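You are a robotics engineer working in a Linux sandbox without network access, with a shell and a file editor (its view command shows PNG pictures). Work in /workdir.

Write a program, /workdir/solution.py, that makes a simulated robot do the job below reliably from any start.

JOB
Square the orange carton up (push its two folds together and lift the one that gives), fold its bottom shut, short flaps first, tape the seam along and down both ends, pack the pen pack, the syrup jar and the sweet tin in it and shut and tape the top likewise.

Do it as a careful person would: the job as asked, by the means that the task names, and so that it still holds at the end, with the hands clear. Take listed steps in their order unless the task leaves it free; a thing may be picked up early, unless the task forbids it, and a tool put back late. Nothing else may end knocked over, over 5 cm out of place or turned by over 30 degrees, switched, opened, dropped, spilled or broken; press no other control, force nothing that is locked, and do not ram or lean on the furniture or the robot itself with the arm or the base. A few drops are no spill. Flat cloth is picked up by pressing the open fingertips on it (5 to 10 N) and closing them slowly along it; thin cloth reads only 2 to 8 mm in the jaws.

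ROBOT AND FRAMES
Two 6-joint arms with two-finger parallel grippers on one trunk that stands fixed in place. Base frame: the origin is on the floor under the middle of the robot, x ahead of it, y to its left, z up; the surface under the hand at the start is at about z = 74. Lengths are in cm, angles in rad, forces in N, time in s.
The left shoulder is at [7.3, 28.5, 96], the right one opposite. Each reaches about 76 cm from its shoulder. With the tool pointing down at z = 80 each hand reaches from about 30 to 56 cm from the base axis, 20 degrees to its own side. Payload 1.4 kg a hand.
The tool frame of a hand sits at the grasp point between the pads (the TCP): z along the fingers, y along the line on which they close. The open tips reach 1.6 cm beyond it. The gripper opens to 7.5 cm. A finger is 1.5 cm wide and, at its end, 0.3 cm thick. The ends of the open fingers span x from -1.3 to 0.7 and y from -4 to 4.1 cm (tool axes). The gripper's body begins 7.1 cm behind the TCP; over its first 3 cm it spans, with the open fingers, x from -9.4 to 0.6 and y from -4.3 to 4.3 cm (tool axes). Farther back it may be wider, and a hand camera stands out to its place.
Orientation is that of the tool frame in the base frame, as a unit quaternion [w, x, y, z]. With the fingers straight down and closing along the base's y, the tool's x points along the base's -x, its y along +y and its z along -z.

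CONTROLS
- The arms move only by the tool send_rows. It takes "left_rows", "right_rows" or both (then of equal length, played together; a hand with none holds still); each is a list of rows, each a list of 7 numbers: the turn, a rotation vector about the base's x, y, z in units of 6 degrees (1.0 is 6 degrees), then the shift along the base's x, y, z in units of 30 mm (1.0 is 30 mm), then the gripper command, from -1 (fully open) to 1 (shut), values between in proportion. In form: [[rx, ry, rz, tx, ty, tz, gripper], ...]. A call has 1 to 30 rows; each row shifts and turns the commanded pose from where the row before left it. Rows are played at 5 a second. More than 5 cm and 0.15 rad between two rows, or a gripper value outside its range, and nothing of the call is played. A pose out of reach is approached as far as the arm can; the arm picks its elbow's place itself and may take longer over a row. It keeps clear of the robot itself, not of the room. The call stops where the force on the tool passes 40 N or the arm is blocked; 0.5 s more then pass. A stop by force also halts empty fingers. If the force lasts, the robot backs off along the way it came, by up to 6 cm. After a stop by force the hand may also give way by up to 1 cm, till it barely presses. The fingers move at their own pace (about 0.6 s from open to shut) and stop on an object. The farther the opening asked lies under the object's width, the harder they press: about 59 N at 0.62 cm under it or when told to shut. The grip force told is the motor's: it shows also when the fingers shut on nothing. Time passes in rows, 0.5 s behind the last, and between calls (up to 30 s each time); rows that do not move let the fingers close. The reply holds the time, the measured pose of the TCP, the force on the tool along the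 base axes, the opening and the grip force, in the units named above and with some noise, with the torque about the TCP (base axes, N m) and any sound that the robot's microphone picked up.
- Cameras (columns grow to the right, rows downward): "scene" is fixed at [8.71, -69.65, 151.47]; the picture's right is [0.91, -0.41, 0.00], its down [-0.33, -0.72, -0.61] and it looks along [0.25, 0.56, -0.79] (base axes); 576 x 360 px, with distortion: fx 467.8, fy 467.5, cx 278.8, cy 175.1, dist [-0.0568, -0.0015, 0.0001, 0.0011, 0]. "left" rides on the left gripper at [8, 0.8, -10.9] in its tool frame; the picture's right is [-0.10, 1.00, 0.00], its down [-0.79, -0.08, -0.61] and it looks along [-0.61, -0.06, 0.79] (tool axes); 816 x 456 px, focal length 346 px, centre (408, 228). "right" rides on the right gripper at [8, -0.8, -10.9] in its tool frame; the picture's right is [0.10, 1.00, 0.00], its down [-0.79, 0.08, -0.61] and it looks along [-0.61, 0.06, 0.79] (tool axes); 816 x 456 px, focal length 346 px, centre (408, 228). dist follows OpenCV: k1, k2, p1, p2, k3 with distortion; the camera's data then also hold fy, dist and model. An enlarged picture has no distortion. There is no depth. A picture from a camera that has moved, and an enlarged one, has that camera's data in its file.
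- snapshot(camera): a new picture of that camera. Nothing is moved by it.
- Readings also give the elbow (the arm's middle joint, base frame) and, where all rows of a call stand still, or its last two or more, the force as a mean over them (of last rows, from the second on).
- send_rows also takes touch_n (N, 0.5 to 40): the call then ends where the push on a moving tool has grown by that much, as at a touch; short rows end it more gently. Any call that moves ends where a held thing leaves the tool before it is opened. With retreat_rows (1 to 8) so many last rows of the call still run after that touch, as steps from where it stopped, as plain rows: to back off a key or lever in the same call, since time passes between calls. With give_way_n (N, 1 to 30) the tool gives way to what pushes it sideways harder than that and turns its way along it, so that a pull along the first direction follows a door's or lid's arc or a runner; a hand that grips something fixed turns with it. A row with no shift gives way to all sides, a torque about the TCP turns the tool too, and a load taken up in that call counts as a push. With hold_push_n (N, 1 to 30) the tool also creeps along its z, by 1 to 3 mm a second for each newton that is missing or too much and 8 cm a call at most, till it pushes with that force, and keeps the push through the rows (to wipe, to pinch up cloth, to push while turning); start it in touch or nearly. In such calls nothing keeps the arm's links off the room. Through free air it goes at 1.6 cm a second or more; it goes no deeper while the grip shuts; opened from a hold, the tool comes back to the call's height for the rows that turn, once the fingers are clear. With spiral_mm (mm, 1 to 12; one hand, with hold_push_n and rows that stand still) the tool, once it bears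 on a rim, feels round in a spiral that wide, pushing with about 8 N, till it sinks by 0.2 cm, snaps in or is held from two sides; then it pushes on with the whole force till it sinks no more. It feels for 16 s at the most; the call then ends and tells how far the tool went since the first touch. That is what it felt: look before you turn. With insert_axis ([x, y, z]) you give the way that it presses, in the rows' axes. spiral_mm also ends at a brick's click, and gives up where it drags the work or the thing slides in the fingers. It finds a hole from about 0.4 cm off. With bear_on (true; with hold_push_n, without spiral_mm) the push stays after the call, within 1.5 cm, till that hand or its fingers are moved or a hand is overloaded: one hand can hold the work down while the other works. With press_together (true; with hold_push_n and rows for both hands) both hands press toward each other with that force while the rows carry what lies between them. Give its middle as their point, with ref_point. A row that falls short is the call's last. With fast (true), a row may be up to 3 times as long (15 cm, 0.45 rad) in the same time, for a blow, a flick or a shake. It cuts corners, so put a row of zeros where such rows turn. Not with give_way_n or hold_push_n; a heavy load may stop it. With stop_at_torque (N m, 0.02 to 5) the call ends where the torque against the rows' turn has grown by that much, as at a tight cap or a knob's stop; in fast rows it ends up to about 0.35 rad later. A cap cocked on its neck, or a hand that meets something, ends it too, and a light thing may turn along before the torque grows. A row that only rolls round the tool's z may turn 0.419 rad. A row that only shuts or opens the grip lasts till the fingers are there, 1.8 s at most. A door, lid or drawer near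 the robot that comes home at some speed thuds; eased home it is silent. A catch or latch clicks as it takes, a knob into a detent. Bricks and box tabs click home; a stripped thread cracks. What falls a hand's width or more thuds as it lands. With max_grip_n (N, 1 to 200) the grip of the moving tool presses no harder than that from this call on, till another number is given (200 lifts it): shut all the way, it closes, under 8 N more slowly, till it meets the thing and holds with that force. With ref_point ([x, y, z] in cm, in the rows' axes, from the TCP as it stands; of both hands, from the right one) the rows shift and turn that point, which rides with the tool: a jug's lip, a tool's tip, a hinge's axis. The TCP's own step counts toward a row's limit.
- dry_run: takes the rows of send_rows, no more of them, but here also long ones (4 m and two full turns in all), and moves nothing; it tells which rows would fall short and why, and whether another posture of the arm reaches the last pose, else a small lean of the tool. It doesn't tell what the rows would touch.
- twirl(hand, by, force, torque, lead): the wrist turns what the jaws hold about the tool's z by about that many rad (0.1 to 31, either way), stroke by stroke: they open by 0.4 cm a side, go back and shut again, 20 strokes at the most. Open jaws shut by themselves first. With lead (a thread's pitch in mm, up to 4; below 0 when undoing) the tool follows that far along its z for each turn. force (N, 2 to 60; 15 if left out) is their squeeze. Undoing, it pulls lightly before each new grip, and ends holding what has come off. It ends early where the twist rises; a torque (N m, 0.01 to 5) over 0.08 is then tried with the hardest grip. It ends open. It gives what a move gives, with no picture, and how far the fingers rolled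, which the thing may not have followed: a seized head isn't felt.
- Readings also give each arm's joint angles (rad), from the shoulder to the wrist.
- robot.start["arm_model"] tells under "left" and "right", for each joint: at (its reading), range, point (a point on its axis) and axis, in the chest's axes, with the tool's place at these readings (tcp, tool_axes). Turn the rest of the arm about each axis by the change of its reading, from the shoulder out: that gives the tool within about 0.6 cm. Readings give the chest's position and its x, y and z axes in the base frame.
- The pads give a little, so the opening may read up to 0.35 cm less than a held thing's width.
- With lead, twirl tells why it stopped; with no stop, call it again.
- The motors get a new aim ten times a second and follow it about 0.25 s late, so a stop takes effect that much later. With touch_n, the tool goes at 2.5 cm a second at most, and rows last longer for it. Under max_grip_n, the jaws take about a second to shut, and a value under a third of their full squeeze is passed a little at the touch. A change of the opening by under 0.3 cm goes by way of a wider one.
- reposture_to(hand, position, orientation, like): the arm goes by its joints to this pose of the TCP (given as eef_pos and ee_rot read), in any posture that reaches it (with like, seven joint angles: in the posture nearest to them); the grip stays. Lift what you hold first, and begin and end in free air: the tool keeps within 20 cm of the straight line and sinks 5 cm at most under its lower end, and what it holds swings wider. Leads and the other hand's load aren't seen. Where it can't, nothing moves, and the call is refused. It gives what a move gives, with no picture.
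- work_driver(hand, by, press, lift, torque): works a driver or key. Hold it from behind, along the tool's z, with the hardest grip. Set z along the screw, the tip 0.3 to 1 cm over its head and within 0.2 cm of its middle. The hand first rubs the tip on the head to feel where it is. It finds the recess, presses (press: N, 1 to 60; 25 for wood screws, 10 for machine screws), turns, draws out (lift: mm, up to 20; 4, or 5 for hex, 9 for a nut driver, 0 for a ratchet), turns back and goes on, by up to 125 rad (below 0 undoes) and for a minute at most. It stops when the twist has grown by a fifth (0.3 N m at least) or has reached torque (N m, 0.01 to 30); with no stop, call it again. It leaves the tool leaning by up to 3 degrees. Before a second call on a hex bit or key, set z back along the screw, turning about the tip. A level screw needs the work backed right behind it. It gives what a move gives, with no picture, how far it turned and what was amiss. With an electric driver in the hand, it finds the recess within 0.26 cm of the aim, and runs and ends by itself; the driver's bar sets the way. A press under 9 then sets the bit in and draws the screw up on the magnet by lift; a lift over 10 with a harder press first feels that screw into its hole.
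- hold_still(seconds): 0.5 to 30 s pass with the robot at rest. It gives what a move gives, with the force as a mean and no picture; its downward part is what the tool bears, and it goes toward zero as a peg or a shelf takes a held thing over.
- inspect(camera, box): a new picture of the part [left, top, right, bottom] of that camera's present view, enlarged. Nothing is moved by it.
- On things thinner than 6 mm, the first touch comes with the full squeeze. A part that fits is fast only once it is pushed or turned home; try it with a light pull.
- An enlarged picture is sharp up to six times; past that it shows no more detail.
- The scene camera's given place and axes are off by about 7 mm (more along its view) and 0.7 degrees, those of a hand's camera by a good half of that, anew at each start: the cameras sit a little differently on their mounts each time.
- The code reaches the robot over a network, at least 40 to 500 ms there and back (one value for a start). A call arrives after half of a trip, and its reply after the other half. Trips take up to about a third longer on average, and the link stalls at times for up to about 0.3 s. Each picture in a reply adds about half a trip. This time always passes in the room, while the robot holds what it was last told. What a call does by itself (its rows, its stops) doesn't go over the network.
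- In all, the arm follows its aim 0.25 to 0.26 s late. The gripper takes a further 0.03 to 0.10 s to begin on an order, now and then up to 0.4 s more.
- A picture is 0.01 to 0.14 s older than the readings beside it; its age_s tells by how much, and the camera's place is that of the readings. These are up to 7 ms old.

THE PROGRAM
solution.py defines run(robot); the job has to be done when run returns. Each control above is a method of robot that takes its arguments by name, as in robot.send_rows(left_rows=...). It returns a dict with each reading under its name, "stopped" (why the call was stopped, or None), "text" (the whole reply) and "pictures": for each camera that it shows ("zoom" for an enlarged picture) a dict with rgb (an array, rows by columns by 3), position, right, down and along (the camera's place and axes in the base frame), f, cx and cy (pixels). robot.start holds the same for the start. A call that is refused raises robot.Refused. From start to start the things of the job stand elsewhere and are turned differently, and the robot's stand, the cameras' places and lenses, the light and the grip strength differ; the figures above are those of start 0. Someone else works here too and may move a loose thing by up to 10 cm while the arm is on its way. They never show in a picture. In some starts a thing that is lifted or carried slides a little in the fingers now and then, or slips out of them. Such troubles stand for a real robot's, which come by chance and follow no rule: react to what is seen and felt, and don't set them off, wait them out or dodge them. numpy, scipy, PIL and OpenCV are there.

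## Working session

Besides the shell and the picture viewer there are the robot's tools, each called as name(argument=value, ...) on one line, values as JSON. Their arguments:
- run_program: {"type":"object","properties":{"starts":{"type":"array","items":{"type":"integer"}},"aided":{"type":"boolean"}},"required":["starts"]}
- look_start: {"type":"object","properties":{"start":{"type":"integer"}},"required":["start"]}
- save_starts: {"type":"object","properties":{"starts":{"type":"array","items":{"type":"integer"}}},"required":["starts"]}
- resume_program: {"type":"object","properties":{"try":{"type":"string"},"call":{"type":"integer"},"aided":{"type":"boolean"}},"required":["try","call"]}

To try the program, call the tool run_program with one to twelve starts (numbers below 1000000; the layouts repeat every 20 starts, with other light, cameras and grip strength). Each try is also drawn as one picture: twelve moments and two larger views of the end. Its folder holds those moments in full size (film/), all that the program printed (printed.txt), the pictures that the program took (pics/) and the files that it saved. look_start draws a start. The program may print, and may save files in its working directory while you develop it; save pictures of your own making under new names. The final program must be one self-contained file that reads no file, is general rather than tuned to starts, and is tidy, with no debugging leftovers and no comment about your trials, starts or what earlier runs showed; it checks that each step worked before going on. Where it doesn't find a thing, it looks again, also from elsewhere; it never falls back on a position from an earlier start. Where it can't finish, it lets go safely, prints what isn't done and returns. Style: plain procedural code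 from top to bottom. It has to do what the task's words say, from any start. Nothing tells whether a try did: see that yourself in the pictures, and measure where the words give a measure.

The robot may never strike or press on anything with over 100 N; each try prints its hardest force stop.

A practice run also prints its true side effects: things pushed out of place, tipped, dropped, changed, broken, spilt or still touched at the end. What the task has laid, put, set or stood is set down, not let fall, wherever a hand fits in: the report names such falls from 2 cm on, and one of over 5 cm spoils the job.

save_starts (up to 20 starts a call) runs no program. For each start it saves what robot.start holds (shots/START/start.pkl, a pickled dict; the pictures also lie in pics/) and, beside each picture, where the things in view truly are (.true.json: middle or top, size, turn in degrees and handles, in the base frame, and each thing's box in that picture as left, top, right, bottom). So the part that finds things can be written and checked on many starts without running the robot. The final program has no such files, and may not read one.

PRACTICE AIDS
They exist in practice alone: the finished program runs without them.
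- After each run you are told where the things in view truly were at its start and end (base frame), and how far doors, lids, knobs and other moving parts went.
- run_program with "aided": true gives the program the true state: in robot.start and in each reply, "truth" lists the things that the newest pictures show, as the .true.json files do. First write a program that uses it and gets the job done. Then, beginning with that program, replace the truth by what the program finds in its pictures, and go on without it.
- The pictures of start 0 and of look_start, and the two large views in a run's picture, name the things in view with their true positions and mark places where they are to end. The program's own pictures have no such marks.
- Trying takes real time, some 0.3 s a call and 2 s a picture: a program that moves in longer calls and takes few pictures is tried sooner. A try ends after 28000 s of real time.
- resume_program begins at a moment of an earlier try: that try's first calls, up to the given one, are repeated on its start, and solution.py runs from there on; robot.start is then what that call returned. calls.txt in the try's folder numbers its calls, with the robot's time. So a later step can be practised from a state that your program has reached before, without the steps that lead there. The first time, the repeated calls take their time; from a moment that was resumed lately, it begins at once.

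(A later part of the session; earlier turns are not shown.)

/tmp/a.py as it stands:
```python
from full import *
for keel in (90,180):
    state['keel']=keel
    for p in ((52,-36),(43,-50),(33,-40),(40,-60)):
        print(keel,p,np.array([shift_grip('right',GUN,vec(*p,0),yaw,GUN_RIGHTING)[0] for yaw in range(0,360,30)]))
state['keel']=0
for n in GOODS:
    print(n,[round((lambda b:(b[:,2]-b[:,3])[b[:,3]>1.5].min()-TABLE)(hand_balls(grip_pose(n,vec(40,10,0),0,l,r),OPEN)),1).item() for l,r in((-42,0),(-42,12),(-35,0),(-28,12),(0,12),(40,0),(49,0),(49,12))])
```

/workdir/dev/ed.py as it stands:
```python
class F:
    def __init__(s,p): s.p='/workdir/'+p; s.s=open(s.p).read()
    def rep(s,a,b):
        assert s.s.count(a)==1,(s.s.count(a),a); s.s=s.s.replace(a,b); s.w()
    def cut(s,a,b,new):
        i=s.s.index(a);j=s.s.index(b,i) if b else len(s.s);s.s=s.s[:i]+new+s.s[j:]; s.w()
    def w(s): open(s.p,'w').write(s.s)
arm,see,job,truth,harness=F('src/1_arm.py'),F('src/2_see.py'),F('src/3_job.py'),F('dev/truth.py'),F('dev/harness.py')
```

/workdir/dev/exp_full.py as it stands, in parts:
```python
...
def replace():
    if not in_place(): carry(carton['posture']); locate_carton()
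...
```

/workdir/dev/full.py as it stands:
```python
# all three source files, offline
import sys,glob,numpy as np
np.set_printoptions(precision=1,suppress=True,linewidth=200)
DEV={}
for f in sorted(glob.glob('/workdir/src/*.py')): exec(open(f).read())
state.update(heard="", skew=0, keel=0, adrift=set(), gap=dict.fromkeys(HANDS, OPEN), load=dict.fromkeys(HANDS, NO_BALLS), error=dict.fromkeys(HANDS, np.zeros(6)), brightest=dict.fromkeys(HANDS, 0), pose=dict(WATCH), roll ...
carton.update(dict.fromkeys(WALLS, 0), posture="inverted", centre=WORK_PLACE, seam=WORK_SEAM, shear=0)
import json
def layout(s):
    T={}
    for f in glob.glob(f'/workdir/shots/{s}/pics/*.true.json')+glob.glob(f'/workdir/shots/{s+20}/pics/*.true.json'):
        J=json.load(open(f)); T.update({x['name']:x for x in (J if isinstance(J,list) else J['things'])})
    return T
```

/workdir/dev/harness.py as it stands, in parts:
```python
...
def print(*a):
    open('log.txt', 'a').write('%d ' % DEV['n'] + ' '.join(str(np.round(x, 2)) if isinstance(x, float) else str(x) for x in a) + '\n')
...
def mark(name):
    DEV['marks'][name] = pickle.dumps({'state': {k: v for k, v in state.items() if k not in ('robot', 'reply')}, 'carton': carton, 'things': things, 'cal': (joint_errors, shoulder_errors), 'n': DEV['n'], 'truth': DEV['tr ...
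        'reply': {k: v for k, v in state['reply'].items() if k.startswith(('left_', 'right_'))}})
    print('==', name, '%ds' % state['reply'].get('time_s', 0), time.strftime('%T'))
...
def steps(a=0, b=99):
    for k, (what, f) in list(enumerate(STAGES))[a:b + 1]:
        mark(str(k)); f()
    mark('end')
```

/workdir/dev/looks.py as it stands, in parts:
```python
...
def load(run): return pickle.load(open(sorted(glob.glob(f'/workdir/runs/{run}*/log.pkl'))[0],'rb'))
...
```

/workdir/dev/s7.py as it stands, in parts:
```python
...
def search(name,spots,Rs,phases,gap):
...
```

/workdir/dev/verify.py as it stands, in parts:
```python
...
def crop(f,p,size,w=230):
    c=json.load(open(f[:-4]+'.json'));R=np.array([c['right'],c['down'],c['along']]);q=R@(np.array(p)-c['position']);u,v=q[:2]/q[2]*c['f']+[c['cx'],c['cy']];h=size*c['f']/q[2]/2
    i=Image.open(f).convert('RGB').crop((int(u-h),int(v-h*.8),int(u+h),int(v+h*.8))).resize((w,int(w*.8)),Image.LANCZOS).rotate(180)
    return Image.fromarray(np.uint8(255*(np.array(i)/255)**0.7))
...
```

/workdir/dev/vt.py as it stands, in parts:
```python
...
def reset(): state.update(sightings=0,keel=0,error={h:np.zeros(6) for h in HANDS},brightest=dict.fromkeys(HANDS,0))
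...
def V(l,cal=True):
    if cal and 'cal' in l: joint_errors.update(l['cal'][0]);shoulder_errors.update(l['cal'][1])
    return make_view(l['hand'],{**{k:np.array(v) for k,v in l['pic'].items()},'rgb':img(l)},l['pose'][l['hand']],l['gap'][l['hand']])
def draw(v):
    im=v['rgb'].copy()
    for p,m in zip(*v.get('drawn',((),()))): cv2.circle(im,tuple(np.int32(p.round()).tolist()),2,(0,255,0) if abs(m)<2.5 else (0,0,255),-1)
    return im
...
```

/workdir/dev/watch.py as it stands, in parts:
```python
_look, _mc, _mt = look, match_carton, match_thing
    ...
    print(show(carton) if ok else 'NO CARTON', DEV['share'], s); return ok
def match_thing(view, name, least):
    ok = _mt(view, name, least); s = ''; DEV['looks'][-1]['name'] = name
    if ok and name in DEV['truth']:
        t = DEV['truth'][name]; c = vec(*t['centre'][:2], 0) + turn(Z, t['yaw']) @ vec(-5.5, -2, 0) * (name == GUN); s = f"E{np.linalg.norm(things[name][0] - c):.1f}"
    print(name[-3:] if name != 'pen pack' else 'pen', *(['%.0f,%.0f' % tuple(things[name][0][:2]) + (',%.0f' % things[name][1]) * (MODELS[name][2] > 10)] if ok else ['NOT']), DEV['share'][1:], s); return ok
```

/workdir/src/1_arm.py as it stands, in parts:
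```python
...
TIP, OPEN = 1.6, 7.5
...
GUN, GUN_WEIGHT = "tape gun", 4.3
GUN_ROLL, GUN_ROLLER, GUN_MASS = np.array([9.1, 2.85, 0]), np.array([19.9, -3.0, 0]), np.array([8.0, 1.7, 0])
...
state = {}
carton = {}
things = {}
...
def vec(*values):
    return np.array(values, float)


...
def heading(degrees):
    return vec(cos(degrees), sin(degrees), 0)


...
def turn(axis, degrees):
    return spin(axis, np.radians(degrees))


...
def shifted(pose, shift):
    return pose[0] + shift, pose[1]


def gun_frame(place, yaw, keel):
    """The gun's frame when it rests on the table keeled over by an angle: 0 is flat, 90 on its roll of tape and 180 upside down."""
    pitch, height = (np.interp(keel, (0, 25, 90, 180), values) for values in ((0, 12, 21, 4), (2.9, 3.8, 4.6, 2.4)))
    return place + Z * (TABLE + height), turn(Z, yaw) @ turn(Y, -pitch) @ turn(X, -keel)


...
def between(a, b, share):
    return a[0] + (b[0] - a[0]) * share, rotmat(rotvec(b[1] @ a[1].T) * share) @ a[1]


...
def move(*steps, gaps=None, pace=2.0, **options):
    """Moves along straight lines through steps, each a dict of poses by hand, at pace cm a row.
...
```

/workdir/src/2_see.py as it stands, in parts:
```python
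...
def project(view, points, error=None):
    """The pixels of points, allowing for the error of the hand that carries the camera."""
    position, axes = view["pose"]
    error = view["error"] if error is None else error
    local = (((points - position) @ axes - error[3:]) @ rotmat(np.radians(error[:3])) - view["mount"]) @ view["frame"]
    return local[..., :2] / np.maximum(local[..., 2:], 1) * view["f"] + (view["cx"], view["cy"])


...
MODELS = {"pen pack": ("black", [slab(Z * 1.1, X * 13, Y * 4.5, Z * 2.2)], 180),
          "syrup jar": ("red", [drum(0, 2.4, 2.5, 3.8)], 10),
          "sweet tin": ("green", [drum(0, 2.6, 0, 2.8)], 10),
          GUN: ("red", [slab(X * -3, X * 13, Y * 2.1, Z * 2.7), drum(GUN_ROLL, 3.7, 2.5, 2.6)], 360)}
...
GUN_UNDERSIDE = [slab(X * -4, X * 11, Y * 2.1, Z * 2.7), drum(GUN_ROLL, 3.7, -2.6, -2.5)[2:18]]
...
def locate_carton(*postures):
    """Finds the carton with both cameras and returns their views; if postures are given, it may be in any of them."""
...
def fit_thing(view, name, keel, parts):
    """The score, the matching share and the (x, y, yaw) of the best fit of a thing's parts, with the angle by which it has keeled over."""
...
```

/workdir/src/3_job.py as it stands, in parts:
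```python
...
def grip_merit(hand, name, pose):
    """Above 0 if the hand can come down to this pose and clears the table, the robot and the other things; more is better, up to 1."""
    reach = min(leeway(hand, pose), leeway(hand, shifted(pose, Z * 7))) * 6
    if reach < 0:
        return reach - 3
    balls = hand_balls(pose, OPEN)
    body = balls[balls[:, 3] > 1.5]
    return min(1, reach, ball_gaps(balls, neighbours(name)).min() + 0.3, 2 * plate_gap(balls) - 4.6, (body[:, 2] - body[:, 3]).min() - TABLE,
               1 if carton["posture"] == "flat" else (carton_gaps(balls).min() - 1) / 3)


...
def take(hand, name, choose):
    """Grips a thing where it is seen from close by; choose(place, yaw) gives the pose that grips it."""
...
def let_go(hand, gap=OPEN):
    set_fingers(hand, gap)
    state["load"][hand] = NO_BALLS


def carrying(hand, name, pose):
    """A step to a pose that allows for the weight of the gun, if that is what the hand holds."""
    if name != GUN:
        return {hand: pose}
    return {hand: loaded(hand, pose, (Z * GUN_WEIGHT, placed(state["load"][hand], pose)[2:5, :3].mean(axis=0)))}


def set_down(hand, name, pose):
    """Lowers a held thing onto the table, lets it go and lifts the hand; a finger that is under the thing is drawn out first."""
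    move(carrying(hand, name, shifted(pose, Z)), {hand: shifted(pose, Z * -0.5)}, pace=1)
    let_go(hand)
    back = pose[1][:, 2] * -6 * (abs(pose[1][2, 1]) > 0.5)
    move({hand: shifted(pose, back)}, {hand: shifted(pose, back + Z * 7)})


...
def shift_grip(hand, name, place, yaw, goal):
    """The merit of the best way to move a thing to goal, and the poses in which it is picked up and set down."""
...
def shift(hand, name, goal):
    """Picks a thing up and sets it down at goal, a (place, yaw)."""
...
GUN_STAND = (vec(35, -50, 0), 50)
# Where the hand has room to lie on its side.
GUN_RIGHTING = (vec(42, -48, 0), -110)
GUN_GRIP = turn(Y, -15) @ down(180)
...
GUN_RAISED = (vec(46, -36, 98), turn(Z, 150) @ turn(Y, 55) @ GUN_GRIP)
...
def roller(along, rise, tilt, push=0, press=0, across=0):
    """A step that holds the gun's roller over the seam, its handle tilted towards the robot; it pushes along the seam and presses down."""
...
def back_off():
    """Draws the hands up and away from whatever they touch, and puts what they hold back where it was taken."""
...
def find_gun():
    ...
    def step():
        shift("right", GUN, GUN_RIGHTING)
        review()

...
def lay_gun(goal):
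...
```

```bash
cd /workdir && cat > /tmp/e.py <<'E'
from ed import *
job.rep('balls[balls[:, 3] > 1.5]','balls[(balls[:, :3] - pose[0]) @ pose[1][:, 2] < -7]')
job.rep('''    let_go(hand)
    back = pose[1][:, 2] * -6 * (abs(pose[1][2, 1]) > 0.5)
''','''    gap, back = (5.5, pose[1][:, 2] * -6) if abs(pose[1][2, 1]) > 0.5 else (OPEN, 0)
    let_go(hand, gap)
''')
job.rep('''GUN_RIGHTING = (vec(42, -48, 0), -110)''','''GUN_RIGHTING = [(vec(41, -50, 0), yaw) for yaw in (-100, -165)]''')
job.rep('''        shift("right", GUN, GUN_RIGHTING)''','''        shift("right", GUN, max(GUN_RIGHTING, key=lambda goal: shift_grip("right", GUN, *things[GUN], goal)[0]))''')
w=F('dev/watch.py')
w.rep('def match_thing(view, name, least):\n    ok = _mt(view, name, least);','def match_thing(view, name, *a):\n    ok = _mt(view, name, *a);')
w.rep("""c = vec(*t['centre'][:2], 0) + turn(Z, t['yaw']) @ vec(-5.5, -2, 0) * (name == GUN); s = f"E{np.linalg.norm(things[name][0] - c):.1f}\"""","""c = vec(*t['handles'][0][:2], 0) + heading(t['yaw']) * 3.7 if name == GUN else vec(*t['centre'][:2], 0); s = f"E{np.linalg.norm(things[name][0] - c):.1f}"
    if name in DEV['truth'] and DEV['truth'][name].get('tilt', 0) > 5: t = DEV['truth'][name]; s += f" T{t['tilt']}" + f" {t['centre']} {t['yaw']}" * (not ok)""")
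E
./py /tmp/e.py; sed -i "s/shift_grip('right',GUN,vec(\*p,0),yaw,GUN_RIGHTING)\[0\]/max(shift_grip('right',GUN,vec(*p,0),yaw,g)[0] for g in GUN_RIGHTING)/" /tmp/a.py; ./py /tmp/a.py | head -8
cat > dev/exp_drop.py <<'E'
def experiment():
    steps(0,3)
    rng=np.random.default_rng(int(abs(carton['centre'][0])*1e6))
    for k in range(5):
        lay_gun(GUN_STAND)
        pose = take("right", GUN, taping_grip)
        state.update(roller=GUN_ROLLER, trim=np.zeros(3))
        swing = [carrying("right", GUN, via) for via in (pose, shifted(pose, Z * 4), GUN_RAISED)]+[roller(15, 4, 8, across=-16)]
        s=rng.uniform(1.6,2.6);i=int(s)
        try:
            move(*swing[:i+1],{'right':between(swing[i]['right'],swing[i+1]['right'],s-i)})
            let_go('right')
        except Trouble: pass
        print('DROP',s);mark('d%d'%k)
        back_off();locate_carton();things.pop(GUN)
    lay_gun(state['gun home']);print('DONE')
E
./mk < dev/exp_drop.py
```

```text
90 (52, -36) [1. 1. 1. 1. 1. 1. 1. 1. 1. 1. 1. 1.]
90 (43, -50) [1 1 1 1 1 1 1 1 1 1 1 1]
90 (33, -40) [1 1 1 1 1 1 1 1 1 1 1 1]
90 (40, -60) [1 1 1 1 1 1 1 1 1 1 1 1]
180 (52, -36) [1.  1.  1.  1.  0.6 0.6 0.6 0.6 0.9 1.  1.  1. ]
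180 (43, -50) [1.  1.  1.  0.9 0.6 0.6 0.6 0.8 1.  1.  1.  1. ]
180 (33, -40) [1.  1.  1.  1.  0.6 0.6 0.6 0.8 1.  1.  1.  1. ]
180 (40, -60) [1.  1.  1.  0.6 0.6 0.6 0.6 1.  1.  1.  1.  1. ]
```

run_program(starts=[40,47,50,54,55,57], aided=true)

```text
start 40: the program ran to its end; ended at 815 s after 420 calls; force stops 0; side effects: none; picture: runs/085_start40/film.png
truly, at the start (base frame, cm): orange carton middle [31.5, -17.5, 74.2], turned -90.0 degrees; pen pack middle [38.4, 0.1, 75.1], turned -3.0 degrees; orange carton inside top [26.5, -17.5, 81.8], turned -90.0 degrees; syrup jar middle [19.3, 6.8, 75.9], turned 12.0 degrees; sweet tin middle [32.1, 18.5, 75.4], turned 17.0 degrees; orange carton back wall middle [31.5, -32.5, 75.1], turned to 178.0 degrees (shut 90.0, open 0.0); orange carton right wall middle [31.5, -35.5, 74.4], turned to 2.0 degrees (shut 90.0, open 0.0); orange carton back top flap middle [40.9, -32.5, 75.1], turned to 0.0 degrees (shut 90.0, open 0.0); orange carton back bottom flap middle [22.1, -32.5, 75.1], turned to 0.0 degrees (shut 90.0, open 0.0); orange carton right top flap middle [40.5, -35.5, 74.4], turned to -0.0 degrees (shut 90.0, open 0.0); orange carton right bottom flap middle [22.5, -35.5, 74.4], turned to -0.0 degrees (shut 90.0, open 0.0); orange carton left wall middle [31.5, -14.5, 74.8], turned to 2.0 degrees (shut 90.0, open 0.0); orange carton front top flap middle [40.9, -17.5, 74.2], turned to 0.0 degrees (shut 90.0, open 0.0); orange carton front bottom flap middle [22.1, -17.5, 74.2], turned to 0.0 degrees (shut 90.0, open 0.0); orange carton left bottom flap middle [22.5, -14.5, 74.8], turned to 0.0 degrees (shut 90.0, open 0.0); orange carton left top flap middle [40.5, -14.5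, 74.8], turned to 0.0 degrees (shut 90.0, open 0.0)
truly, at the end (base frame, cm): orange carton middle [44.2, 8.0, 87.1], turned 156.0 degrees; pen pack middle [46.3, 20.6, 75.1], turned 0.0 degrees; syrup jar middle [30.1, 20.5, 75.9], turned -62.0 degrees; sweet tin middle [57.7, 18.6, 75.4], turned 29.0 degrees; orange carton right bottom flap middle [30.8, 5.5, 96.1], turned to 0.9 degrees (shut 90.0, open 0.0); red tape gun middle [34.8, -51.2, 78.9], turned -169.0 degrees; orange carton right wall middle [30.7, 5.5, 87.1], turned to 84.6 degrees (shut 90.0, open 0.0); orange carton front bottom flap middle [44.2, 7.9, 96.5], turned to 1.5 degrees (shut 90.0, open 0.0); orange carton back bottom flap middle [36.8, -5.5, 96.5], turned to 0.0 degrees (shut 90.0, open 0.0); orange carton right top flap middle [30.7, 5.5, 78.2], turned to 0.0 degrees (shut 90.0, open 0.0); orange carton back wall middle [36.8, -5.5, 87.1], turned to 95.4 degrees (shut 90.0, open 0.0); orange carton front top flap middle [44.2, 7.9, 77.8], turned to 1.7 degrees (shut 90.0, open 0.0); orange carton left bottom flap middle [50.3, -3.1, 96.1], turned to 0.0 degrees (shut 90.0, open 0.0); orange carton left wall middle [50.3, -3.1, 87.1], turned to 84.6 degrees (shut 90.0, open 0.0); orange carton back top flap middle [36.8, -5.5, 77.8], turned to 0.0 degrees (shut 90.0, open 0.0); orange carton left top flap middle [50.3, -3.1, 78.2], turned to 0.0 degrees (shut 90.0, open 0.0)
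truly, parts that move: orange carton back wall turns from 90 (shut) to 0 (open) degrees: 178 at the start, 47.8 to 178 on the way, 95.4 at the end; orange carton right wall turns from 90 (shut) to 0 (open) degrees: 2 at the start, 2 to 132.2 on the way, 84.6 at the end; orange carton back top flap turns from 90 (shut) to 0 (open) degrees: 0 at the start, 0 to 0 on the way, 0 at the end; orange carton back bottom flap turns from 90 (shut) to 0 (open) degrees: 0 at the start, 0 to 0 on the way, 0 at the end; orange carton right top flap turns from 90 (shut) to 0 (open) degrees: -0 at the start, -0 to -0 on the way, 0 at the end; orange carton right bottom flap turns from 90 (shut) to 0 (open) degrees: -0 at the start, -0 to 1.1 on the way, 0.9 at the end; orange carton left wall turns from 90 (shut) to 0 (open) degrees: 2 at the start, 2 to 132.2 on the way, 84.6 at the end; orange carton front top flap turns from 90 (shut) to 0 (open) degrees: 0 at the start, 0 to 1.7 on the way, 1.7 at the end

start 47: the program ran to its end; ended at 340 s after 195 calls; force stops 0; side effects: kit gun is still touched; picture: runs/085_start47/film.png
truly, at the start (base frame, cm): pen pack middle [39.1, -0.4, 75.1], turned -37.0 degrees; orange carton inside top [23.8, -23.8, 81.8], turned -70.0 degrees; syrup jar middle [26.9, 6.9, 75.9], turned 147.0 degrees; sweet tin middle [53.7, 8.9, 75.4], turned 131.0 degrees; orange carton left wall middle [27.5, -19.3, 74.8], turned to 2.0 degrees (shut 90.0, open 0.0); orange carton back wall middle [33.6, -36.2, 75.1], turned to 178.0 degrees (shut 90.0, open 0.0); orange carton front bottom flap middle [19.7, -25.4, 74.2], turned to 0.0 degrees (shut 90.0, open 0.0); orange carton left bottom flap middle [19.0, -22.4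, 74.8], turned to 0.0 degrees (shut 90.0, open 0.0); orange carton back bottom flap middle [24.8, -39.4, 75.1], turned to 0.0 degrees (shut 90.0, open 0.0); orange carton front top flap middle [37.3, -18.9, 74.2], turned to 0.0 degrees (shut 90.0, open 0.0); orange carton left top flap middle [35.9, -16.2, 74.8], turned to 0.0 degrees (shut 90.0, open 0.0); orange carton back top flap middle [42.4, -33.0, 75.1], turned to 0.0 degrees (shut 90.0, open 0.0); leaflet middle [63.9, -21.9, 87.3], turned -97.0 degrees
truly, at the end (base frame, cm): orange carton middle [43.5, 8.1, 87.1], turned 156.0 degrees; pen pack middle [42.0, 20.7, 75.1], turned 0.0 degrees; orange carton inside top [40.4, 1.1, 92.1], turned 156.0 degrees; syrup jar middle [29.8, 20.8, 75.9], turned 173.0 degrees; sweet tin middle [57.9, 20.7, 75.4], turned 143.0 degrees; red tape gun middle [52.1, -47.2, 78.9], turned 145.0 degrees; orange carton right bottom flap middle [30.4, 5.7, 96.1], turned to 1.0 degrees (shut 90.0, open 0.0); orange carton front bottom flap middle [43.5, 8.1, 96.5], turned to 0.2 degrees (shut 90.0, open 0.0); orange carton right wall middle [30.4, 5.7, 87.1], turned to 87.6 degrees (shut 90.0, open 0.0); leaflet middle [64.4, -21.9, 87.3], turned -96.0 degrees; orange carton back bottom flap middle [36.7, -5.6, 96.5], turned to 0.0 degrees (shut 90.0, open 0.0); orange carton right top flap middle [30.4, 5.7, 78.2], turned to 0.0 degrees (shut 90.0, open 0.0); orange carton back wall middle [36.7, -5.6, 87.1], turned to 92.4 degrees (shut 90.0, open 0.0); orange carton front top flap middle [43.5, 8.1, 77.8], turned to 0.0 degrees (shut 90.0, open 0.0); orange carton left bottom flap middle [49.8, -3.2, 96.1], turned to 0.0 degrees (shut 90.0, open 0.0); orange carton left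 wall middle [49.8, -3.2, 87.1], turned to 87.6 degrees (shut 90.0, open 0.0)
truly, parts that move: orange carton left wall turns from 90 (shut) to 0 (open) degrees: 2 at the start, 2 to 133.5 on the way, 87.6 at the end; orange carton back wall turns from 90 (shut) to 0 (open) degrees: 178 at the start, 46.5 to 178 on the way, 92.4 at the end; orange carton front bottom flap turns from 90 (shut) to 0 (open) degrees: 0 at the start, 0 to 0.2 on the way, 0.2 at the end; orange carton left bottom flap turns from 90 (shut) to 0 (open) degrees: 0 at the start, 0 to 0 on the way, 0 at the end; orange carton back bottom flap turns from 90 (shut) to 0 (open) degrees: 0 at the start, 0 to 0 on the way, 0 at the end; orange carton front top flap turns from 90 (shut) to 0 (open) degrees: 0 at the start, 0 to 0.1 on the way, 0 at the end; orange carton left top flap turns from 90 (shut) to 0 (open) degrees: 0 at the start, 0 to 0 on the way, 0 at the end; orange carton back top flap turns from 90 (shut) to 0 (open) degrees: 0 at the start, -1.9 to 0 on the way, -0.4 at the end

start 50: the program ran to its end; ended at 343 s after 176 calls; force stops 0; side effects: none; picture: runs/085_start50/film.png
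truly, at the start (base frame, cm): pen pack middle [51.5, 17.4, 75.1], turned 95.0 degrees; orange carton inside top [31.0, -19.8, 81.8], turned -109.0 degrees; syrup jar middle [51.6, -2.0, 75.9], turned 129.0 degrees; sweet tin middle [29.8, 8.3, 75.4], turned 45.0 degrees; orange carton front bottom flap middle [26.8, -18.3, 74.2], turned to 0.0 degrees (shut 90.0, open 0.0); orange carton left wall middle [36.6, -18.5, 74.8], turned to 2.0 degrees (shut 90.0, open 0.0); orange carton left bottom flap middle [28.1, -15.6, 74.8], turned to 0.0 degrees (shut 90.0, open 0.0); orange carton back wall middle [30.8, -35.6, 75.1], turned to 178.0 degrees (shut 90.0, open 0.0); orange carton back bottom flap middle [21.9, -32.5, 75.1], turned to 0.0 degrees (shut 90.0, open 0.0); orange carton right wall middle [29.8, -38.4, 74.4], turned to 2.0 degrees (shut 90.0, open 0.0); orange carton right bottom flap middle [21.3, -35.5, 74.4], turned to -0.0 degrees (shut 90.0, open 0.0); orange carton left top flap middle [45.2, -21.5, 74.8], turned to 0.0 degrees (shut 90.0, open 0.0); orange carton front top flap middle [44.5, -24.4, 74.2], turned to 0.0 degrees (shut 90.0, open 0.0); orange carton back top flap middle [39.7, -38.6, 75.1], turned to 0.0 degrees (shut 90.0, open 0.0); orange carton right top flap middle [38.3, -41.3, 74.4], turned to -0.0 degrees (shut 90.0, open 0.0); red tape gun middle [37.1, -57.8, 76.9], turned -2.0 degrees
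truly, at the end (base frame, cm): orange carton middle [43.4, 8.3, 87.1], turned 159.0 degrees; pen pack middle [42.3, 20.4, 75.1], turned 179.0 degrees; syrup jar middle [29.6, 20.8, 75.9], turned 123.0 degrees; sweet tin middle [57.8, 20.5, 75.4], turned 80.0 degrees; orange carton right bottom flap middle [30.3, 5.1, 96.1], turned to 0.7 degrees (shut 90.0, open 0.0); red tape gun middle [34.8, -50.8, 78.9], turned -162.0 degrees; orange carton front bottom flap middle [43.3, 8.2, 96.5], turned to 1.5 degrees (shut 90.0, open 0.0); orange carton right wall middle [30.2, 5.1, 87.1], turned to 86.8 degrees (shut 90.0, open 0.0); orange carton back bottom flap middle [37.0, -5.7, 96.5], turned to 0.0 degrees (shut 90.0, open 0.0); orange carton right top flap middle [30.3, 5.2, 78.2], turned to 0.1 degrees (shut 90.0, open 0.0); orange carton back wall middle [37.0, -5.7, 87.1], turned to 93.2 degrees (shut 90.0, open 0.0); orange carton front top flap middle [43.3, 8.2, 77.8], turned to 1.7 degrees (shut 90.0, open 0.0); orange carton left bottom flap middle [50.1, -2.6, 96.1], turned to 0.0 degrees (shut 90.0, open 0.0); orange carton left wall middle [50.1, -2.6, 87.1], turned to 86.8 degrees (shut 90.0, open 0.0); orange carton back top flap middle [37.0, -5.7, 77.8], turned to 0.0 degrees (shut 90.0, open 0.0); orange carton left top flap middle [50.1, -2.6, 78.2], turned to 0.0 degrees (shut 90.0, open 0.0)
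truly, parts that move: orange carton front bottom flap turns from 90 (shut) to 0 (open) degrees: 0 at the start, 0 to 1.7 on the way, 1.5 at the end; orange carton left wall turns from 90 (shut) to 0 (open) degrees: 2 at the start, 2 to 132.4 on the way, 86.8 at the end; orange carton left bottom flap turns from 90 (shut) to 0 (open) degrees: 0 at the start, 0 to 0 on the way, 0 at the end; orange carton back wall turns from 90 (shut) to 0 (open) degrees: 178 at the start, 47.6 to 178 on the way, 93.2 at the end; orange carton back bottom flap turns from 90 (shut) to 0 (open) degrees: 0 at the start, 0 to 0 on the way, 0 at the end; orange carton right wall turns from 90 (shut) to 0 (open) degrees: 2 at the start, 2 to 132.4 on the way, 86.8 at the end; orange carton right bottom flap turns from 90 (shut) to 0 (open) degrees: -0 at the start, -0 to 0.8 on the way, 0.7 at the end; orange carton left top flap turns from 90 (shut) to 0 (open) degrees: 0 at the start, 0 to 0 on the way, 0 at the end

start 54: the program ran to its end; ended at 399 s after 208 calls; force stops 0; side effects: none; picture: runs/085_start54/film.png
truly, at the start (base frame, cm): orange carton middle [36.0, -16.6, 74.2], turned -67.0 degrees; pen pack middle [28.6, 19.0, 75.1], turned -68.0 degrees; orange carton inside top [31.4, -18.5, 81.8], turned -67.0 degrees; syrup jar middle [30.8, 4.4, 75.9], turned -83.0 degrees; sweet tin middle [38.6, 5.8, 75.4], turned -115.0 degrees; orange carton back bottom flap middle [33.1, -34.1, 75.1], turned to 0.0 degrees (shut 90.0, open 0.0); orange carton front bottom flap middle [27.3, -20.2, 74.2], turned to 0.0 degrees (shut 90.0, open 0.0); orange carton left bottom flap middle [26.5, -17.3, 74.8], turned to 0.0 degrees (shut 90.0, open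 0.0); orange carton back wall middle [41.7, -30.5, 75.1], turned to 178.0 degrees (shut 90.0, open 0.0); orange carton right bottom flap middle [34.6, -36.7, 74.4], turned to -0.0 degrees (shut 90.0, open 0.0); orange carton left wall middle [34.8, -13.9, 74.8], turned to 2.0 degrees (shut 90.0, open 0.0); orange carton right wall middle [42.9, -33.3, 74.4], turned to 2.0 degrees (shut 90.0, open 0.0); orange carton back top flap middle [50.4, -26.9, 75.1], turned to 0.0 degrees (shut 90.0, open 0.0); orange carton front top flap middle [44.7, -13.0, 74.2], turned to 0.0 degrees (shut 90.0, open 0.0); orange carton left top flap middle [43.1, -10.4, 74.8], turned to 0.0 degrees (shut 90.0, open 0.0); red tape gun middle [35.8, -58.5, 76.9], turned 19.0 degrees
truly, at the end (base frame, cm): orange carton middle [43.3, 8.1, 87.1], turned 157.0 degrees; pen pack middle [42.2, 20.5, 75.1], turned 0.0 degrees; syrup jar middle [30.2, 20.7, 75.9], turned -60.0 degrees; sweet tin middle [57.8, 20.6, 75.4], turned -90.0 degrees; orange carton right bottom flap middle [30.1, 5.4, 96.1], turned to 0.2 degrees (shut 90.0, open 0.0); red tape gun middle [35.2, -51.2, 78.9], turned -164.0 degrees; orange carton front bottom flap middle [43.3, 8.1, 96.5], turned to 0.1 degrees (shut 90.0, open 0.0); orange carton right wall middle [30.1, 5.4, 87.1], turned to 87.2 degrees (shut 90.0, open 0.0); orange carton back bottom flap middle [36.6, -5.7, 96.5], turned to 0.0 degrees (shut 90.0, open 0.0); orange carton right top flap middle [30.1, 5.4, 78.2], turned to 0.1 degrees (shut 90.0, open 0.0); orange carton back wall middle [36.6, -5.7, 87.1], turned to 92.8 degrees (shut 90.0, open 0.0); orange carton front top flap middle [43.3, 8.0, 77.8], turned to 1.0 degrees (shut 90.0, open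 0.0); orange carton left bottom flap middle [49.7, -3.0, 96.1], turned to 0.0 degrees (shut 90.0, open 0.0); orange carton left wall middle [49.7, -3.0, 87.1], turned to 87.2 degrees (shut 90.0, open 0.0); orange carton back top flap middle [36.6, -5.7, 77.8], turned to 0.1 degrees (shut 90.0, open 0.0); orange carton left top flap middle [49.7, -3.0, 78.2], turned to 0.0 degrees (shut 90.0, open 0.0)
truly, parts that move: orange carton back bottom flap turns from 90 (shut) to 0 (open) degrees: 0 at the start, 0 to 0 on the way, 0 at the end; orange carton front bottom flap turns from 90 (shut) to 0 (open) degrees: 0 at the start, 0 to 0.1 on the way, 0.1 at the end; orange carton left bottom flap turns from 90 (shut) to 0 (open) degrees: 0 at the start, 0 to 0 on the way, 0 at the end; orange carton back wall turns from 90 (shut) to 0 (open) degrees: 178 at the start, 48.8 to 178 on the way, 92.8 at the end; orange carton right bottom flap turns from 90 (shut) to 0 (open) degrees: -0 at the start, -0 to 0.2 on the way, 0.2 at the end; orange carton left wall turns from 90 (shut) to 0 (open) degrees: 2 at the start, 2 to 131.2 on the way, 87.2 at the end; orange carton right wall turns from 90 (shut) to 0 (open) degrees: 2 at the start, 2 to 131.2 on the way, 87.2 at the end; orange carton back top flap turns from 90 (shut) to 0 (open) degrees: 0 at the start, 0 to 0.1 on the way, 0.1 at the end

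start 55: the program ran to its end; ended at 384 s after 223 calls; force stops 0; side effects: kit gun is still touched; picture: runs/085_start55/film.png
truly, at the start (base frame, cm): pen pack middle [51.6, -5.0, 75.1], turned -53.0 degrees; orange carton inside top [29.7, -31.8, 81.8], turned -64.0 degrees; syrup jar middle [41.9, 6.8, 75.9], turned -102.0 degrees; sweet tin middle [31.1, -4.8, 75.4], turned 78.0 degrees; orange carton back bottom flap middle [32.2, -47.2, 75.1], turned to 0.0 degrees (shut 90.0, open 0.0); orange carton front bottom flap middle [25.7, -33.7, 74.2], turned to 0.0 degrees (shut 90.0, open 0.0); orange carton left bottom flap middle [24.8, -30.8, 74.8], turned to 0.0 degrees (shut 90.0, open 0.0); orange carton back wall middle [40.7, -43.1, 75.1], turned to 178.0 degrees (shut 90.0, open 0.0); orange carton left wall middle [32.9, -26.9, 74.8], turned to 2.0 degrees (shut 90.0, open 0.0); orange carton back top flap middle [49.1, -39.1, 75.1], turned to 0.0 degrees (shut 90.0, open 0.0); orange carton front top flap middle [42.6, -25.6, 74.2], turned to 0.0 degrees (shut 90.0, open 0.0); orange carton left top flap middle [41.0, -23.0, 74.8], turned to 0.0 degrees (shut 90.0, open 0.0); red tape gun middle [36.5, -69.1, 76.9], turned 18.0 degrees
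truly, at the end (base frame, cm): orange carton middle [44.2, 8.0, 87.1], turned 156.0 degrees; pen pack middle [41.8, 20.5, 75.1], turned 0.0 degrees; syrup jar middle [30.2, 20.6, 75.9], turned -90.0 degrees; sweet tin middle [57.9, 20.7, 75.4], turned 124.0 degrees; red tape gun middle [47.1, -54.4, 79.0], turned 101.0 degrees; orange carton right bottom flap middle [30.9, 5.5, 96.1], turned to 0.7 degrees (shut 90.0, open 0.0); orange carton front bottom flap middle [44.2, 7.9, 96.5], turned to 0.1 degrees (shut 90.0, open 0.0); orange carton right wall middle [30.8, 5.5, 87.1], turned to 86.0 degrees (shut 90.0, open 0.0); leaflet middle [70.4, -37.2, 87.3], turned -97.0 degrees; orange carton back bottom flap middle [37.0, -5.6, 96.5], turned to 0.0 degrees (shut 90.0, open 0.0); orange carton right top flap middle [30.9, 5.5, 78.2], turned to 0.2 degrees (shut 90.0, open 0.0); orange carton back wall middle [37.0, -5.6, 87.1], turned to 94.0 degrees (shut 90.0, open 0.0); orange carton front top flap middle [44.2, 7.9, 77.8], turned to 0.6 degrees (shut 90.0, open 0.0); orange carton left bottom flap middle [50.3, -3.2, 96.1], turned to 0.0 degrees (shut 90.0, open 0.0); orange carton left wall middle [50.3, -3.2, 87.1], turned to 86.0 degrees (shut 90.0, open 0.0); orange carton back top flap middle [37.0, -5.6, 77.8], turned to 0.1 degrees (shut 90.0, open 0.0)
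truly, parts that move: orange carton back bottom flap turns from 90 (shut) to 0 (open) degrees: 0 at the start, 0 to 0 on the way, 0 at the end; orange carton front bottom flap turns from 90 (shut) to 0 (open) degrees: 0 at the start, 0 to 0.1 on the way, 0.1 at the end; orange carton left bottom flap turns from 90 (shut) to 0 (open) degrees: 0 at the start, 0 to 0 on the way, 0 at the end; orange carton back wall turns from 90 (shut) to 0 (open) degrees: 178 at the start, 46.1 to 178 on the way, 94 at the end; orange carton left wall turns from 90 (shut) to 0 (open) degrees: 2 at the start, 2 to 133.9 on the way, 86 at the end; orange carton back top flap turns from 90 (shut) to 0 (open) degrees: 0 at the start, 0 to 0.1 on the way, 0.1 at the end; orange carton front top flap turns from 90 (shut) to 0 (open) degrees: 0 at the start, 0 to 0.6 on the way, 0.6 at the end; orange carton left top flap turns from 90 (shut) to 0 (open) degrees: 0 at the start, 0 to 0 on the way, 0 at the end

start 57: the program ran to its end; ended at 528 s after 310 calls; force stops 0; side effects: none; picture: runs/085_start57/film.png
truly, at the start (base frame, cm): pen pack middle [48.7, 11.1, 75.1], turned 77.0 degrees; orange carton inside top [31.5, -22.5, 81.8], turned -90.0 degrees; syrup jar middle [56.3, -2.2, 75.9], turned 154.0 degrees; sweet tin middle [34.4, 14.1, 75.4], turned 78.0 degrees; orange carton back wall middle [36.5, -37.5, 75.1], turned to 178.0 degrees (shut 90.0, open 0.0); orange carton back top flap middle [45.9, -37.5, 75.1], turned to 0.0 degrees (shut 90.0, open 0.0); orange carton back bottom flap middle [27.1, -37.5, 75.1], turned to 0.0 degrees (shut 90.0, open 0.0); orange carton left wall middle [36.5, -19.5, 74.8], turned to 2.0 degrees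 (shut 90.0, open 0.0); orange carton front top flap middle [45.9, -22.5, 74.2], turned to 0.0 degrees (shut 90.0, open 0.0); orange carton left top flap middle [45.5, -19.5, 74.8], turned to 0.0 degrees (shut 90.0, open 0.0); orange carton front bottom flap middle [27.1, -22.5, 74.2], turned to 0.0 degrees (shut 90.0, open 0.0); orange carton left bottom flap middle [27.5, -19.5, 74.8], turned to 0.0 degrees (shut 90.0, open 0.0); leaflet middle [71.4, -30.0, 87.3], turned -90.0 degrees; red tape gun middle [39.9, -63.8, 76.9], turned 5.0 degrees
truly, at the end (base frame, cm): orange carton middle [43.5, 8.6, 87.1], turned 155.0 degrees; pen pack middle [45.5, 20.5, 75.1], turned 1.0 degrees; syrup jar middle [29.4, 21.2, 75.9], turned 143.0 degrees; sweet tin middle [57.9, 18.7, 75.4], turned -5.0 degrees; orange carton right bottom flap middle [30.8, 6.0, 96.1], turned to 0.7 degrees (shut 90.0, open 0.0); orange carton front bottom flap middle [43.5, 8.5, 96.5], turned to 1.3 degrees (shut 90.0, open 0.0); orange carton right wall middle [30.7, 6.0, 87.1], turned to 90.7 degrees (shut 90.0, open 0.0); orange carton back bottom flap middle [37.3, -5.5, 96.5], turned to 0.0 degrees (shut 90.0, open 0.0); orange carton right top flap middle [30.7, 6.0, 78.2], turned to 0.2 degrees (shut 90.0, open 0.0); red tape gun middle [38.1, -49.6, 76.7], turned 122.0 degrees; orange carton back wall middle [37.3, -5.5, 87.1], turned to 89.3 degrees (shut 90.0, open 0.0); orange carton front top flap middle [43.5, 8.5, 77.8], turned to 1.1 degrees (shut 90.0, open 0.0); orange carton left bottom flap middle [50.1, -2.9, 96.1], turned to 0.0 degrees (shut 90.0, open 0.0); orange carton left wall middle [50.1, -2.9, 87.1], turned to 90.7 degrees (shut 90.0, open 0.0); orange carton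 left top flap middle [50.1, -2.9, 78.2], turned to 0.0 degrees (shut 90.0, open 0.0)
truly, parts that move: orange carton back wall turns from 90 (shut) to 0 (open) degrees: 178 at the start, 47.9 to 178 on the way, 89.3 at the end; orange carton back top flap turns from 90 (shut) to 0 (open) degrees: 0 at the start, 0 to 0.2 on the way, 0.2 at the end; orange carton back bottom flap turns from 90 (shut) to 0 (open) degrees: 0 at the start, 0 to 0 on the way, 0 at the end; orange carton left wall turns from 90 (shut) to 0 (open) degrees: 2 at the start, 2 to 132.1 on the way, 90.7 at the end; orange carton front top flap turns from 90 (shut) to 0 (open) degrees: 0 at the start, 0 to 1.1 on the way, 1.1 at the end; orange carton left top flap turns from 90 (shut) to 0 (open) degrees: 0 at the start, 0 to 0 on the way, 0 at the end; orange carton front bottom flap turns from 90 (shut) to 0 (open) degrees: 0 at the start, 0 to 1.3 on the way, 1.3 at the end; orange carton left bottom flap turns from 90 (shut) to 0 (open) degrees: 0 at the start, 0 to 0 on the way, 0 at the end
```

```bash
cd /workdir && cat > dev/gl.py <<'E'
import sys,glob,re
for d in sorted(glob.glob('/workdir/runs/%s*'%sys.argv[1])):
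    o=[]
    for l in open(d+'/log.txt'):
        l=l.strip()
        if re.search(r'gun|DROP|DONE|EXC|Trouble',l) and '!' not in l:
            l=l.replace('Trouble while trying to ','TR ').replace('grip tape gun','G').replace('gun ','');l=re.sub(r'\[[\d., -]+\] [-\d.]+','',l)
            o.append(l[:110])
    print(d[-8:],' | '.join(o)[-int(sys.argv[2]):],'\n')
E
python3 dev/gl.py 085 1000
```

```text
_start40 .48 k90  T90  | 351 NOT .44 k90  T90  | 353 NOT .38 k180  T90  | 355 NOT .66 k90  T90  | 357 NOT .43 k90  T90  | 359 NOT .44 k90  T90  | 361 NOT .35 k180  T90  | 363 40,-50,-167 .66 k90 E0.2 T90 | 363 TR lay the tape flat: the tape is not where it was seen. | 370 NOT .00  T90  | 372 NOT .00  T90  | 374 NOT .00  T90  | 376 NOT .66 k90  T90  | 378 NOT .44 k90  T90  | 380 NOT .00  T90  | 382 NOT .00  T90  | 384 40,-50,-167 .66 k90 E0.2 T90 | 386 NOT .47 k90  T90  | 388 NOT .46 k90  T90  | 390 NOT .43 k90  T90  | 392 NOT .37 k180  T90  | 394 NOT .59 k90  T90  | 396 NOT .50 k90  T90  | 398 NOT .47 k90  T90  | 400 NOT .37 k180  T90  | 402 40,-50,-167 .66 k90 E0.1 T90 | 404 NOT .46 k90  T90  | 406 NOT .45 k90  T90  | 408 NOT .45 k90  T90  | 410 NOT .37 k180  T90  | 412 NOT .66 k90  T90  | 414 NOT .44 k90  T90  | 416 NOT .45 k90  T90  | 418 NOT .38 k180  T90  | 420 NOT .59 k90  T90  | 420 EXC Defeat('the tape cannot be found') ['experiment:1723', 'lay_gun:1551', 'find_gun:1537', 'attempt:1482' 

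_start47 90  | 128 54,-46,141 .91 k90 E0.9 T90 | 130 53,-46,143 .50 k90 E0.6 T90 | 133 G 3.39 | 133 TR lay the tape flat: the fingers missed the tape gun. | 141 55,-47,142 .88 k90 E0.8 T90 | 143 55,-48,144 .54 k90 E0.6 T90 | 146 G 3.39 | 146 TR lay the tape flat: the fingers missed the tape gun. | 153 55,-48,143 .89 k90 E0.9 T90 | 155 54,-49,145 .53 k90 E0.6 T90 | 158 G 3.39 | 158 TR lay the tape flat: the fingers missed the tape gun. | 165 57,-49,145 .86 k90 E1.1 T90 | 167 56,-50,144 .52 k90 E0.7 T90 | 170 G 3.39 | 170 TR lay the tape flat: the fingers missed the tape gun. | 178 58,-50,144 .84 k90 E1.1 T90 | 180 NOT .47 k90  T90  | 182 58,-50,143 .89 k90 E0.9 T90 | 184 NOT .49 k90  T90  | 186 58,-50,143 .86 k90 E0.9 T90 | 188 NOT .46 k90  T90  | 190 57,-50,143 .89 k90 E0.9 T90 | 192 57,-51,144 .52 k90 E0.8 T90 | 195 G 3.39 | 195 TR lay the tape flat: the fingers missed the tape gun. | 195 EXC Defeat('several tries to lay the tape flat failed') ['experiment:1723', 'lay_gun:1551', 'find_gun:1537 

_start50 6 NOT .20 k90 | 9 31,-59,-3 .93 E0.6 | 88 31,-60,-3 .90 E0.2 | 91 G 2.18 | 97 35,-50,49 .95 E0.4 | 99 35,-50,48 .93 E0.3 | 102 G 2.18 | 104 DROP 1.82 | 114 53,-43,133 .91 E0.2 | 116 52,-43,133 .85 E0.5 | 119 G 2.18 | 125 35,-51,49 .82 E0.3 | 127 35,-51,49 .93 E0.2 | 130 G 2.18 | 132 DROP 2.13 | 142 NOT .67 k180  T176  | 144 NOT .00  T176  | 146 NOT .67 k180  T176  | 148 NOT .00  T176  | 150 52,-58,-168 .67 k180 E0.4 T176 | 152 51,-58,-170 .60 k180 E0.7 T176 | 155 G 2.18 | 162 NOT .00  T90  | 164 NOT .00  T90  | 166 NOT .00  T90  | 168 NOT .59 k90  T90  | 170 NOT .00  T90  | 172 NOT .00  T90  | 174 NOT .00  T90  | 176 NOT .56 k90  T90  | 176 EXC Defeat('the tape cannot be found') ['experiment:1723', 'lay_gun:1551', 'find_gun:1537', 'attempt:1482' 

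_start54  86 35,-50,49 .94 E0.3 | 88 35,-50,48 .90 E0.0 | 91 G 2.17 | 93 DROP 2.12 | 103 56,-39,126 .79 E0.4 | 105 55,-39,128 .76 E0.3 | 108 G 2.2 | 114 35,-50,49 .77 E0.1 | 116 35,-50,49 .91 E0.2 | 119 G 2.17 | 121 DROP 1.77 | 131 53,-44,132 .92 E0.4 | 133 52,-44,132 .81 E0.5 | 136 G 2.2 | 142 35,-51,49 .84 E0.1 | 144 35,-51,49 .93 E0.2 | 147 G 2.2 | 149 DROP 2.21 | 159 NOT .00  T176  | 161 NOT .59 k180  T176  | 163 45,-49,117 .80 k180 E0.9 T176 | 165 46,-49,116 .51 k180 E0.5 T176 | 168 G 2.17 | 176 NOT .00  T90  | 178 NOT .00  T90  | 180 NOT .00  T90  | 182 NOT .61 k90  T90  | 184 NOT .00  T90  | 186 NOT .00  T90  | 188 NOT .00  T90  | 190 40,-50,-163 .61 k90 E0.6 T90 | 192 NOT .46 k90  T90  | 194 NOT .47 k90  T90  | 196 NOT .49 k90  T90  | 198 NOT .26 k180  T90  | 200 NOT .61 k90  T90  | 202 NOT .38 k90  T90  | 204 NOT .47 k90  T90  | 206 NOT .27 k180  T90  | 208 NOT .57 k90  T90  | 208 EXC Defeat('the tape cannot be found') ['experiment:1723', 'lay_gun:1551', 'find_gun:1537', 'attempt:1482' 

_start55  .96 E0.4 | 125 G 2.17 | 127 DROP 1.83 | 137 55,-50,99 .89 E0.2 | 139 55,-50,98 .73 E0.2 | 142 G 2.17 | 148 35,-50,50 .73 E0.5 | 150 35,-50,50 .96 E0.5 | 153 G 2.17 | 156 DROP 2.52 | 166 55,-54,104 .89 k90 E0.5 T90 | 168 55,-54,105 .62 k90 E0.3 T90 | 171 G 4.49 | 171 TR lay the tape flat: the fingers missed the tape gun. | 179 53,-56,96 .90 k90 E0.6 T90 | 181 52,-55,99 .63 k90 E0.2 T90 | 184 G 4.47 | 184 TR lay the tape flat: the fingers missed the tape gun. | 192 53,-57,104 .85 k90 E0.5 T90 | 194 52,-56,106 .64 k90 E0.4 T90 | 197 G 4.49 | 197 TR lay the tape flat: the fingers missed the tape gun. | 205 51,-59,102 .88 k90 E0.6 T90 | 207 51,-59,104 .64 k90 E0.2 T90 | 210 G 4.47 | 210 TR lay the tape flat: the fingers missed the tape gun. | 218 49,-60,98 .88 k90 E0.6 T90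 | 220 49,-60,100 .61 k90 E0.3 T90 | 223 G 4.44 | 223 TR lay the tape flat: the fingers missed the tape gun. | 223 EXC Defeat('several tries to lay the tape flat failed') ['experiment:1723', 'lay_gun:1551', 'find_gun:1537 

_start57 5 39,-56,122 .75 k180 E0.8 T176 | 257 NOT .44 k180  T176  | 259 NOT .69 k180  T176  | 261 39,-56,122 .77 k180 E0.9 T176 | 263 NOT .47 k180  T176  | 265 NOT .69 k180  T176  | 267 39,-56,122 .76 k180 E0.9 T176 | 267 TR lay the tape flat: the tape is not where it was seen. | 274 NOT .66 k180  T176  | 276 NOT .73 k180  T176  | 278 39,-56,123 .75 k180 E0.8 T176 | 280 NOT .44 k180  T176  | 282 NOT .69 k180  T176  | 284 39,-56,122 .76 k180 E0.8 T176 | 286 NOT .42 k180  T176  | 288 NOT .66 k180  T176  | 290 NOT .74 k180  T176  | 292 39,-56,122 .75 k180 E0.8 T176 | 294 NOT .44 k180  T176  | 296 NOT .69 k180  T176  | 298 39,-56,122 .77 k180 E0.9 T176 | 300 NOT .49 k180  T176  | 302 NOT .69 k180  T176  | 304 39,-56,122 .77 k180 E0.8 T176 | 306 NOT .49 k180  T176  | 308 NOT .68 k180  T176  | 310 39,-56,122 .77 k180 E0.9 T176 | 310 TR lay the tape flat: the tape is not where it was seen. | 310 EXC Defeat('several tries to lay the tape flat failed') ['experiment:1723', 'lay_gun:1551', 'find_gun:1537 
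```

```bash
cd /workdir && cat > dev/vgun2.py <<'E'
from vt import *
from PIL import Image,ImageDraw
def tg(l):
    t=l['truth'][GUN];return vec(*t['handles'][0][:2],0)+heading(t['yaw'])*3.7,t['yaw'],90*round(t.get('tilt',0)/90)
out=[]
for a in sys.argv[1:]:
    r,ns=a.split(':');ns=[int(x) for x in ns.split(',')];r=r[:3]+'_start'+r[4:]
    reset();L=load(r)['looks']
    for l in L[:16]:V(l)
    for l in L:
        if l['n'] in ns:
            v=V(l);t=l['truth'][GUN];p,y,k=tg(l);things.clear();things[GUN]=p,y
            pos,ax=gun_frame(p,y,k);under=(v['position']-pos)@ax[:,2]<0
            _pp=paired_places;paired_places=lambda *a:[];f=fit_thing(v,GUN,k,GUN_UNDERSIDE if under else MODELS[GUN][1]);paired_places=_pp
            u,w=project(v,pos+ax[:,0]*2);h=16*346/np.linalg.norm(v['position']-pos)
            i=Image.fromarray(draw(v)).crop((int(u-h),int(w-h),int(u+h),int(w+h))).resize((300,300),Image.LANCZOS).rotate(180);ImageDraw.Draw(i).text((2,2),f"{r[-2:]} {l['n']} {f[1]:.2f}",fill=(0,255,255));out.append(i)
W=Image.new('RGB',(1200,300*((len(out)+3)//4)))
for k,i in enumerate(out):W.paste(i,(k%4*300,k//4*300))
W.save('v/a.png')
E
./py dev/vgun2.py 085_54:165,176,178,180,182,192 085_47:130 085_55:168 085_57:257,259 085_50:142,144
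```

```text
(no output)
```

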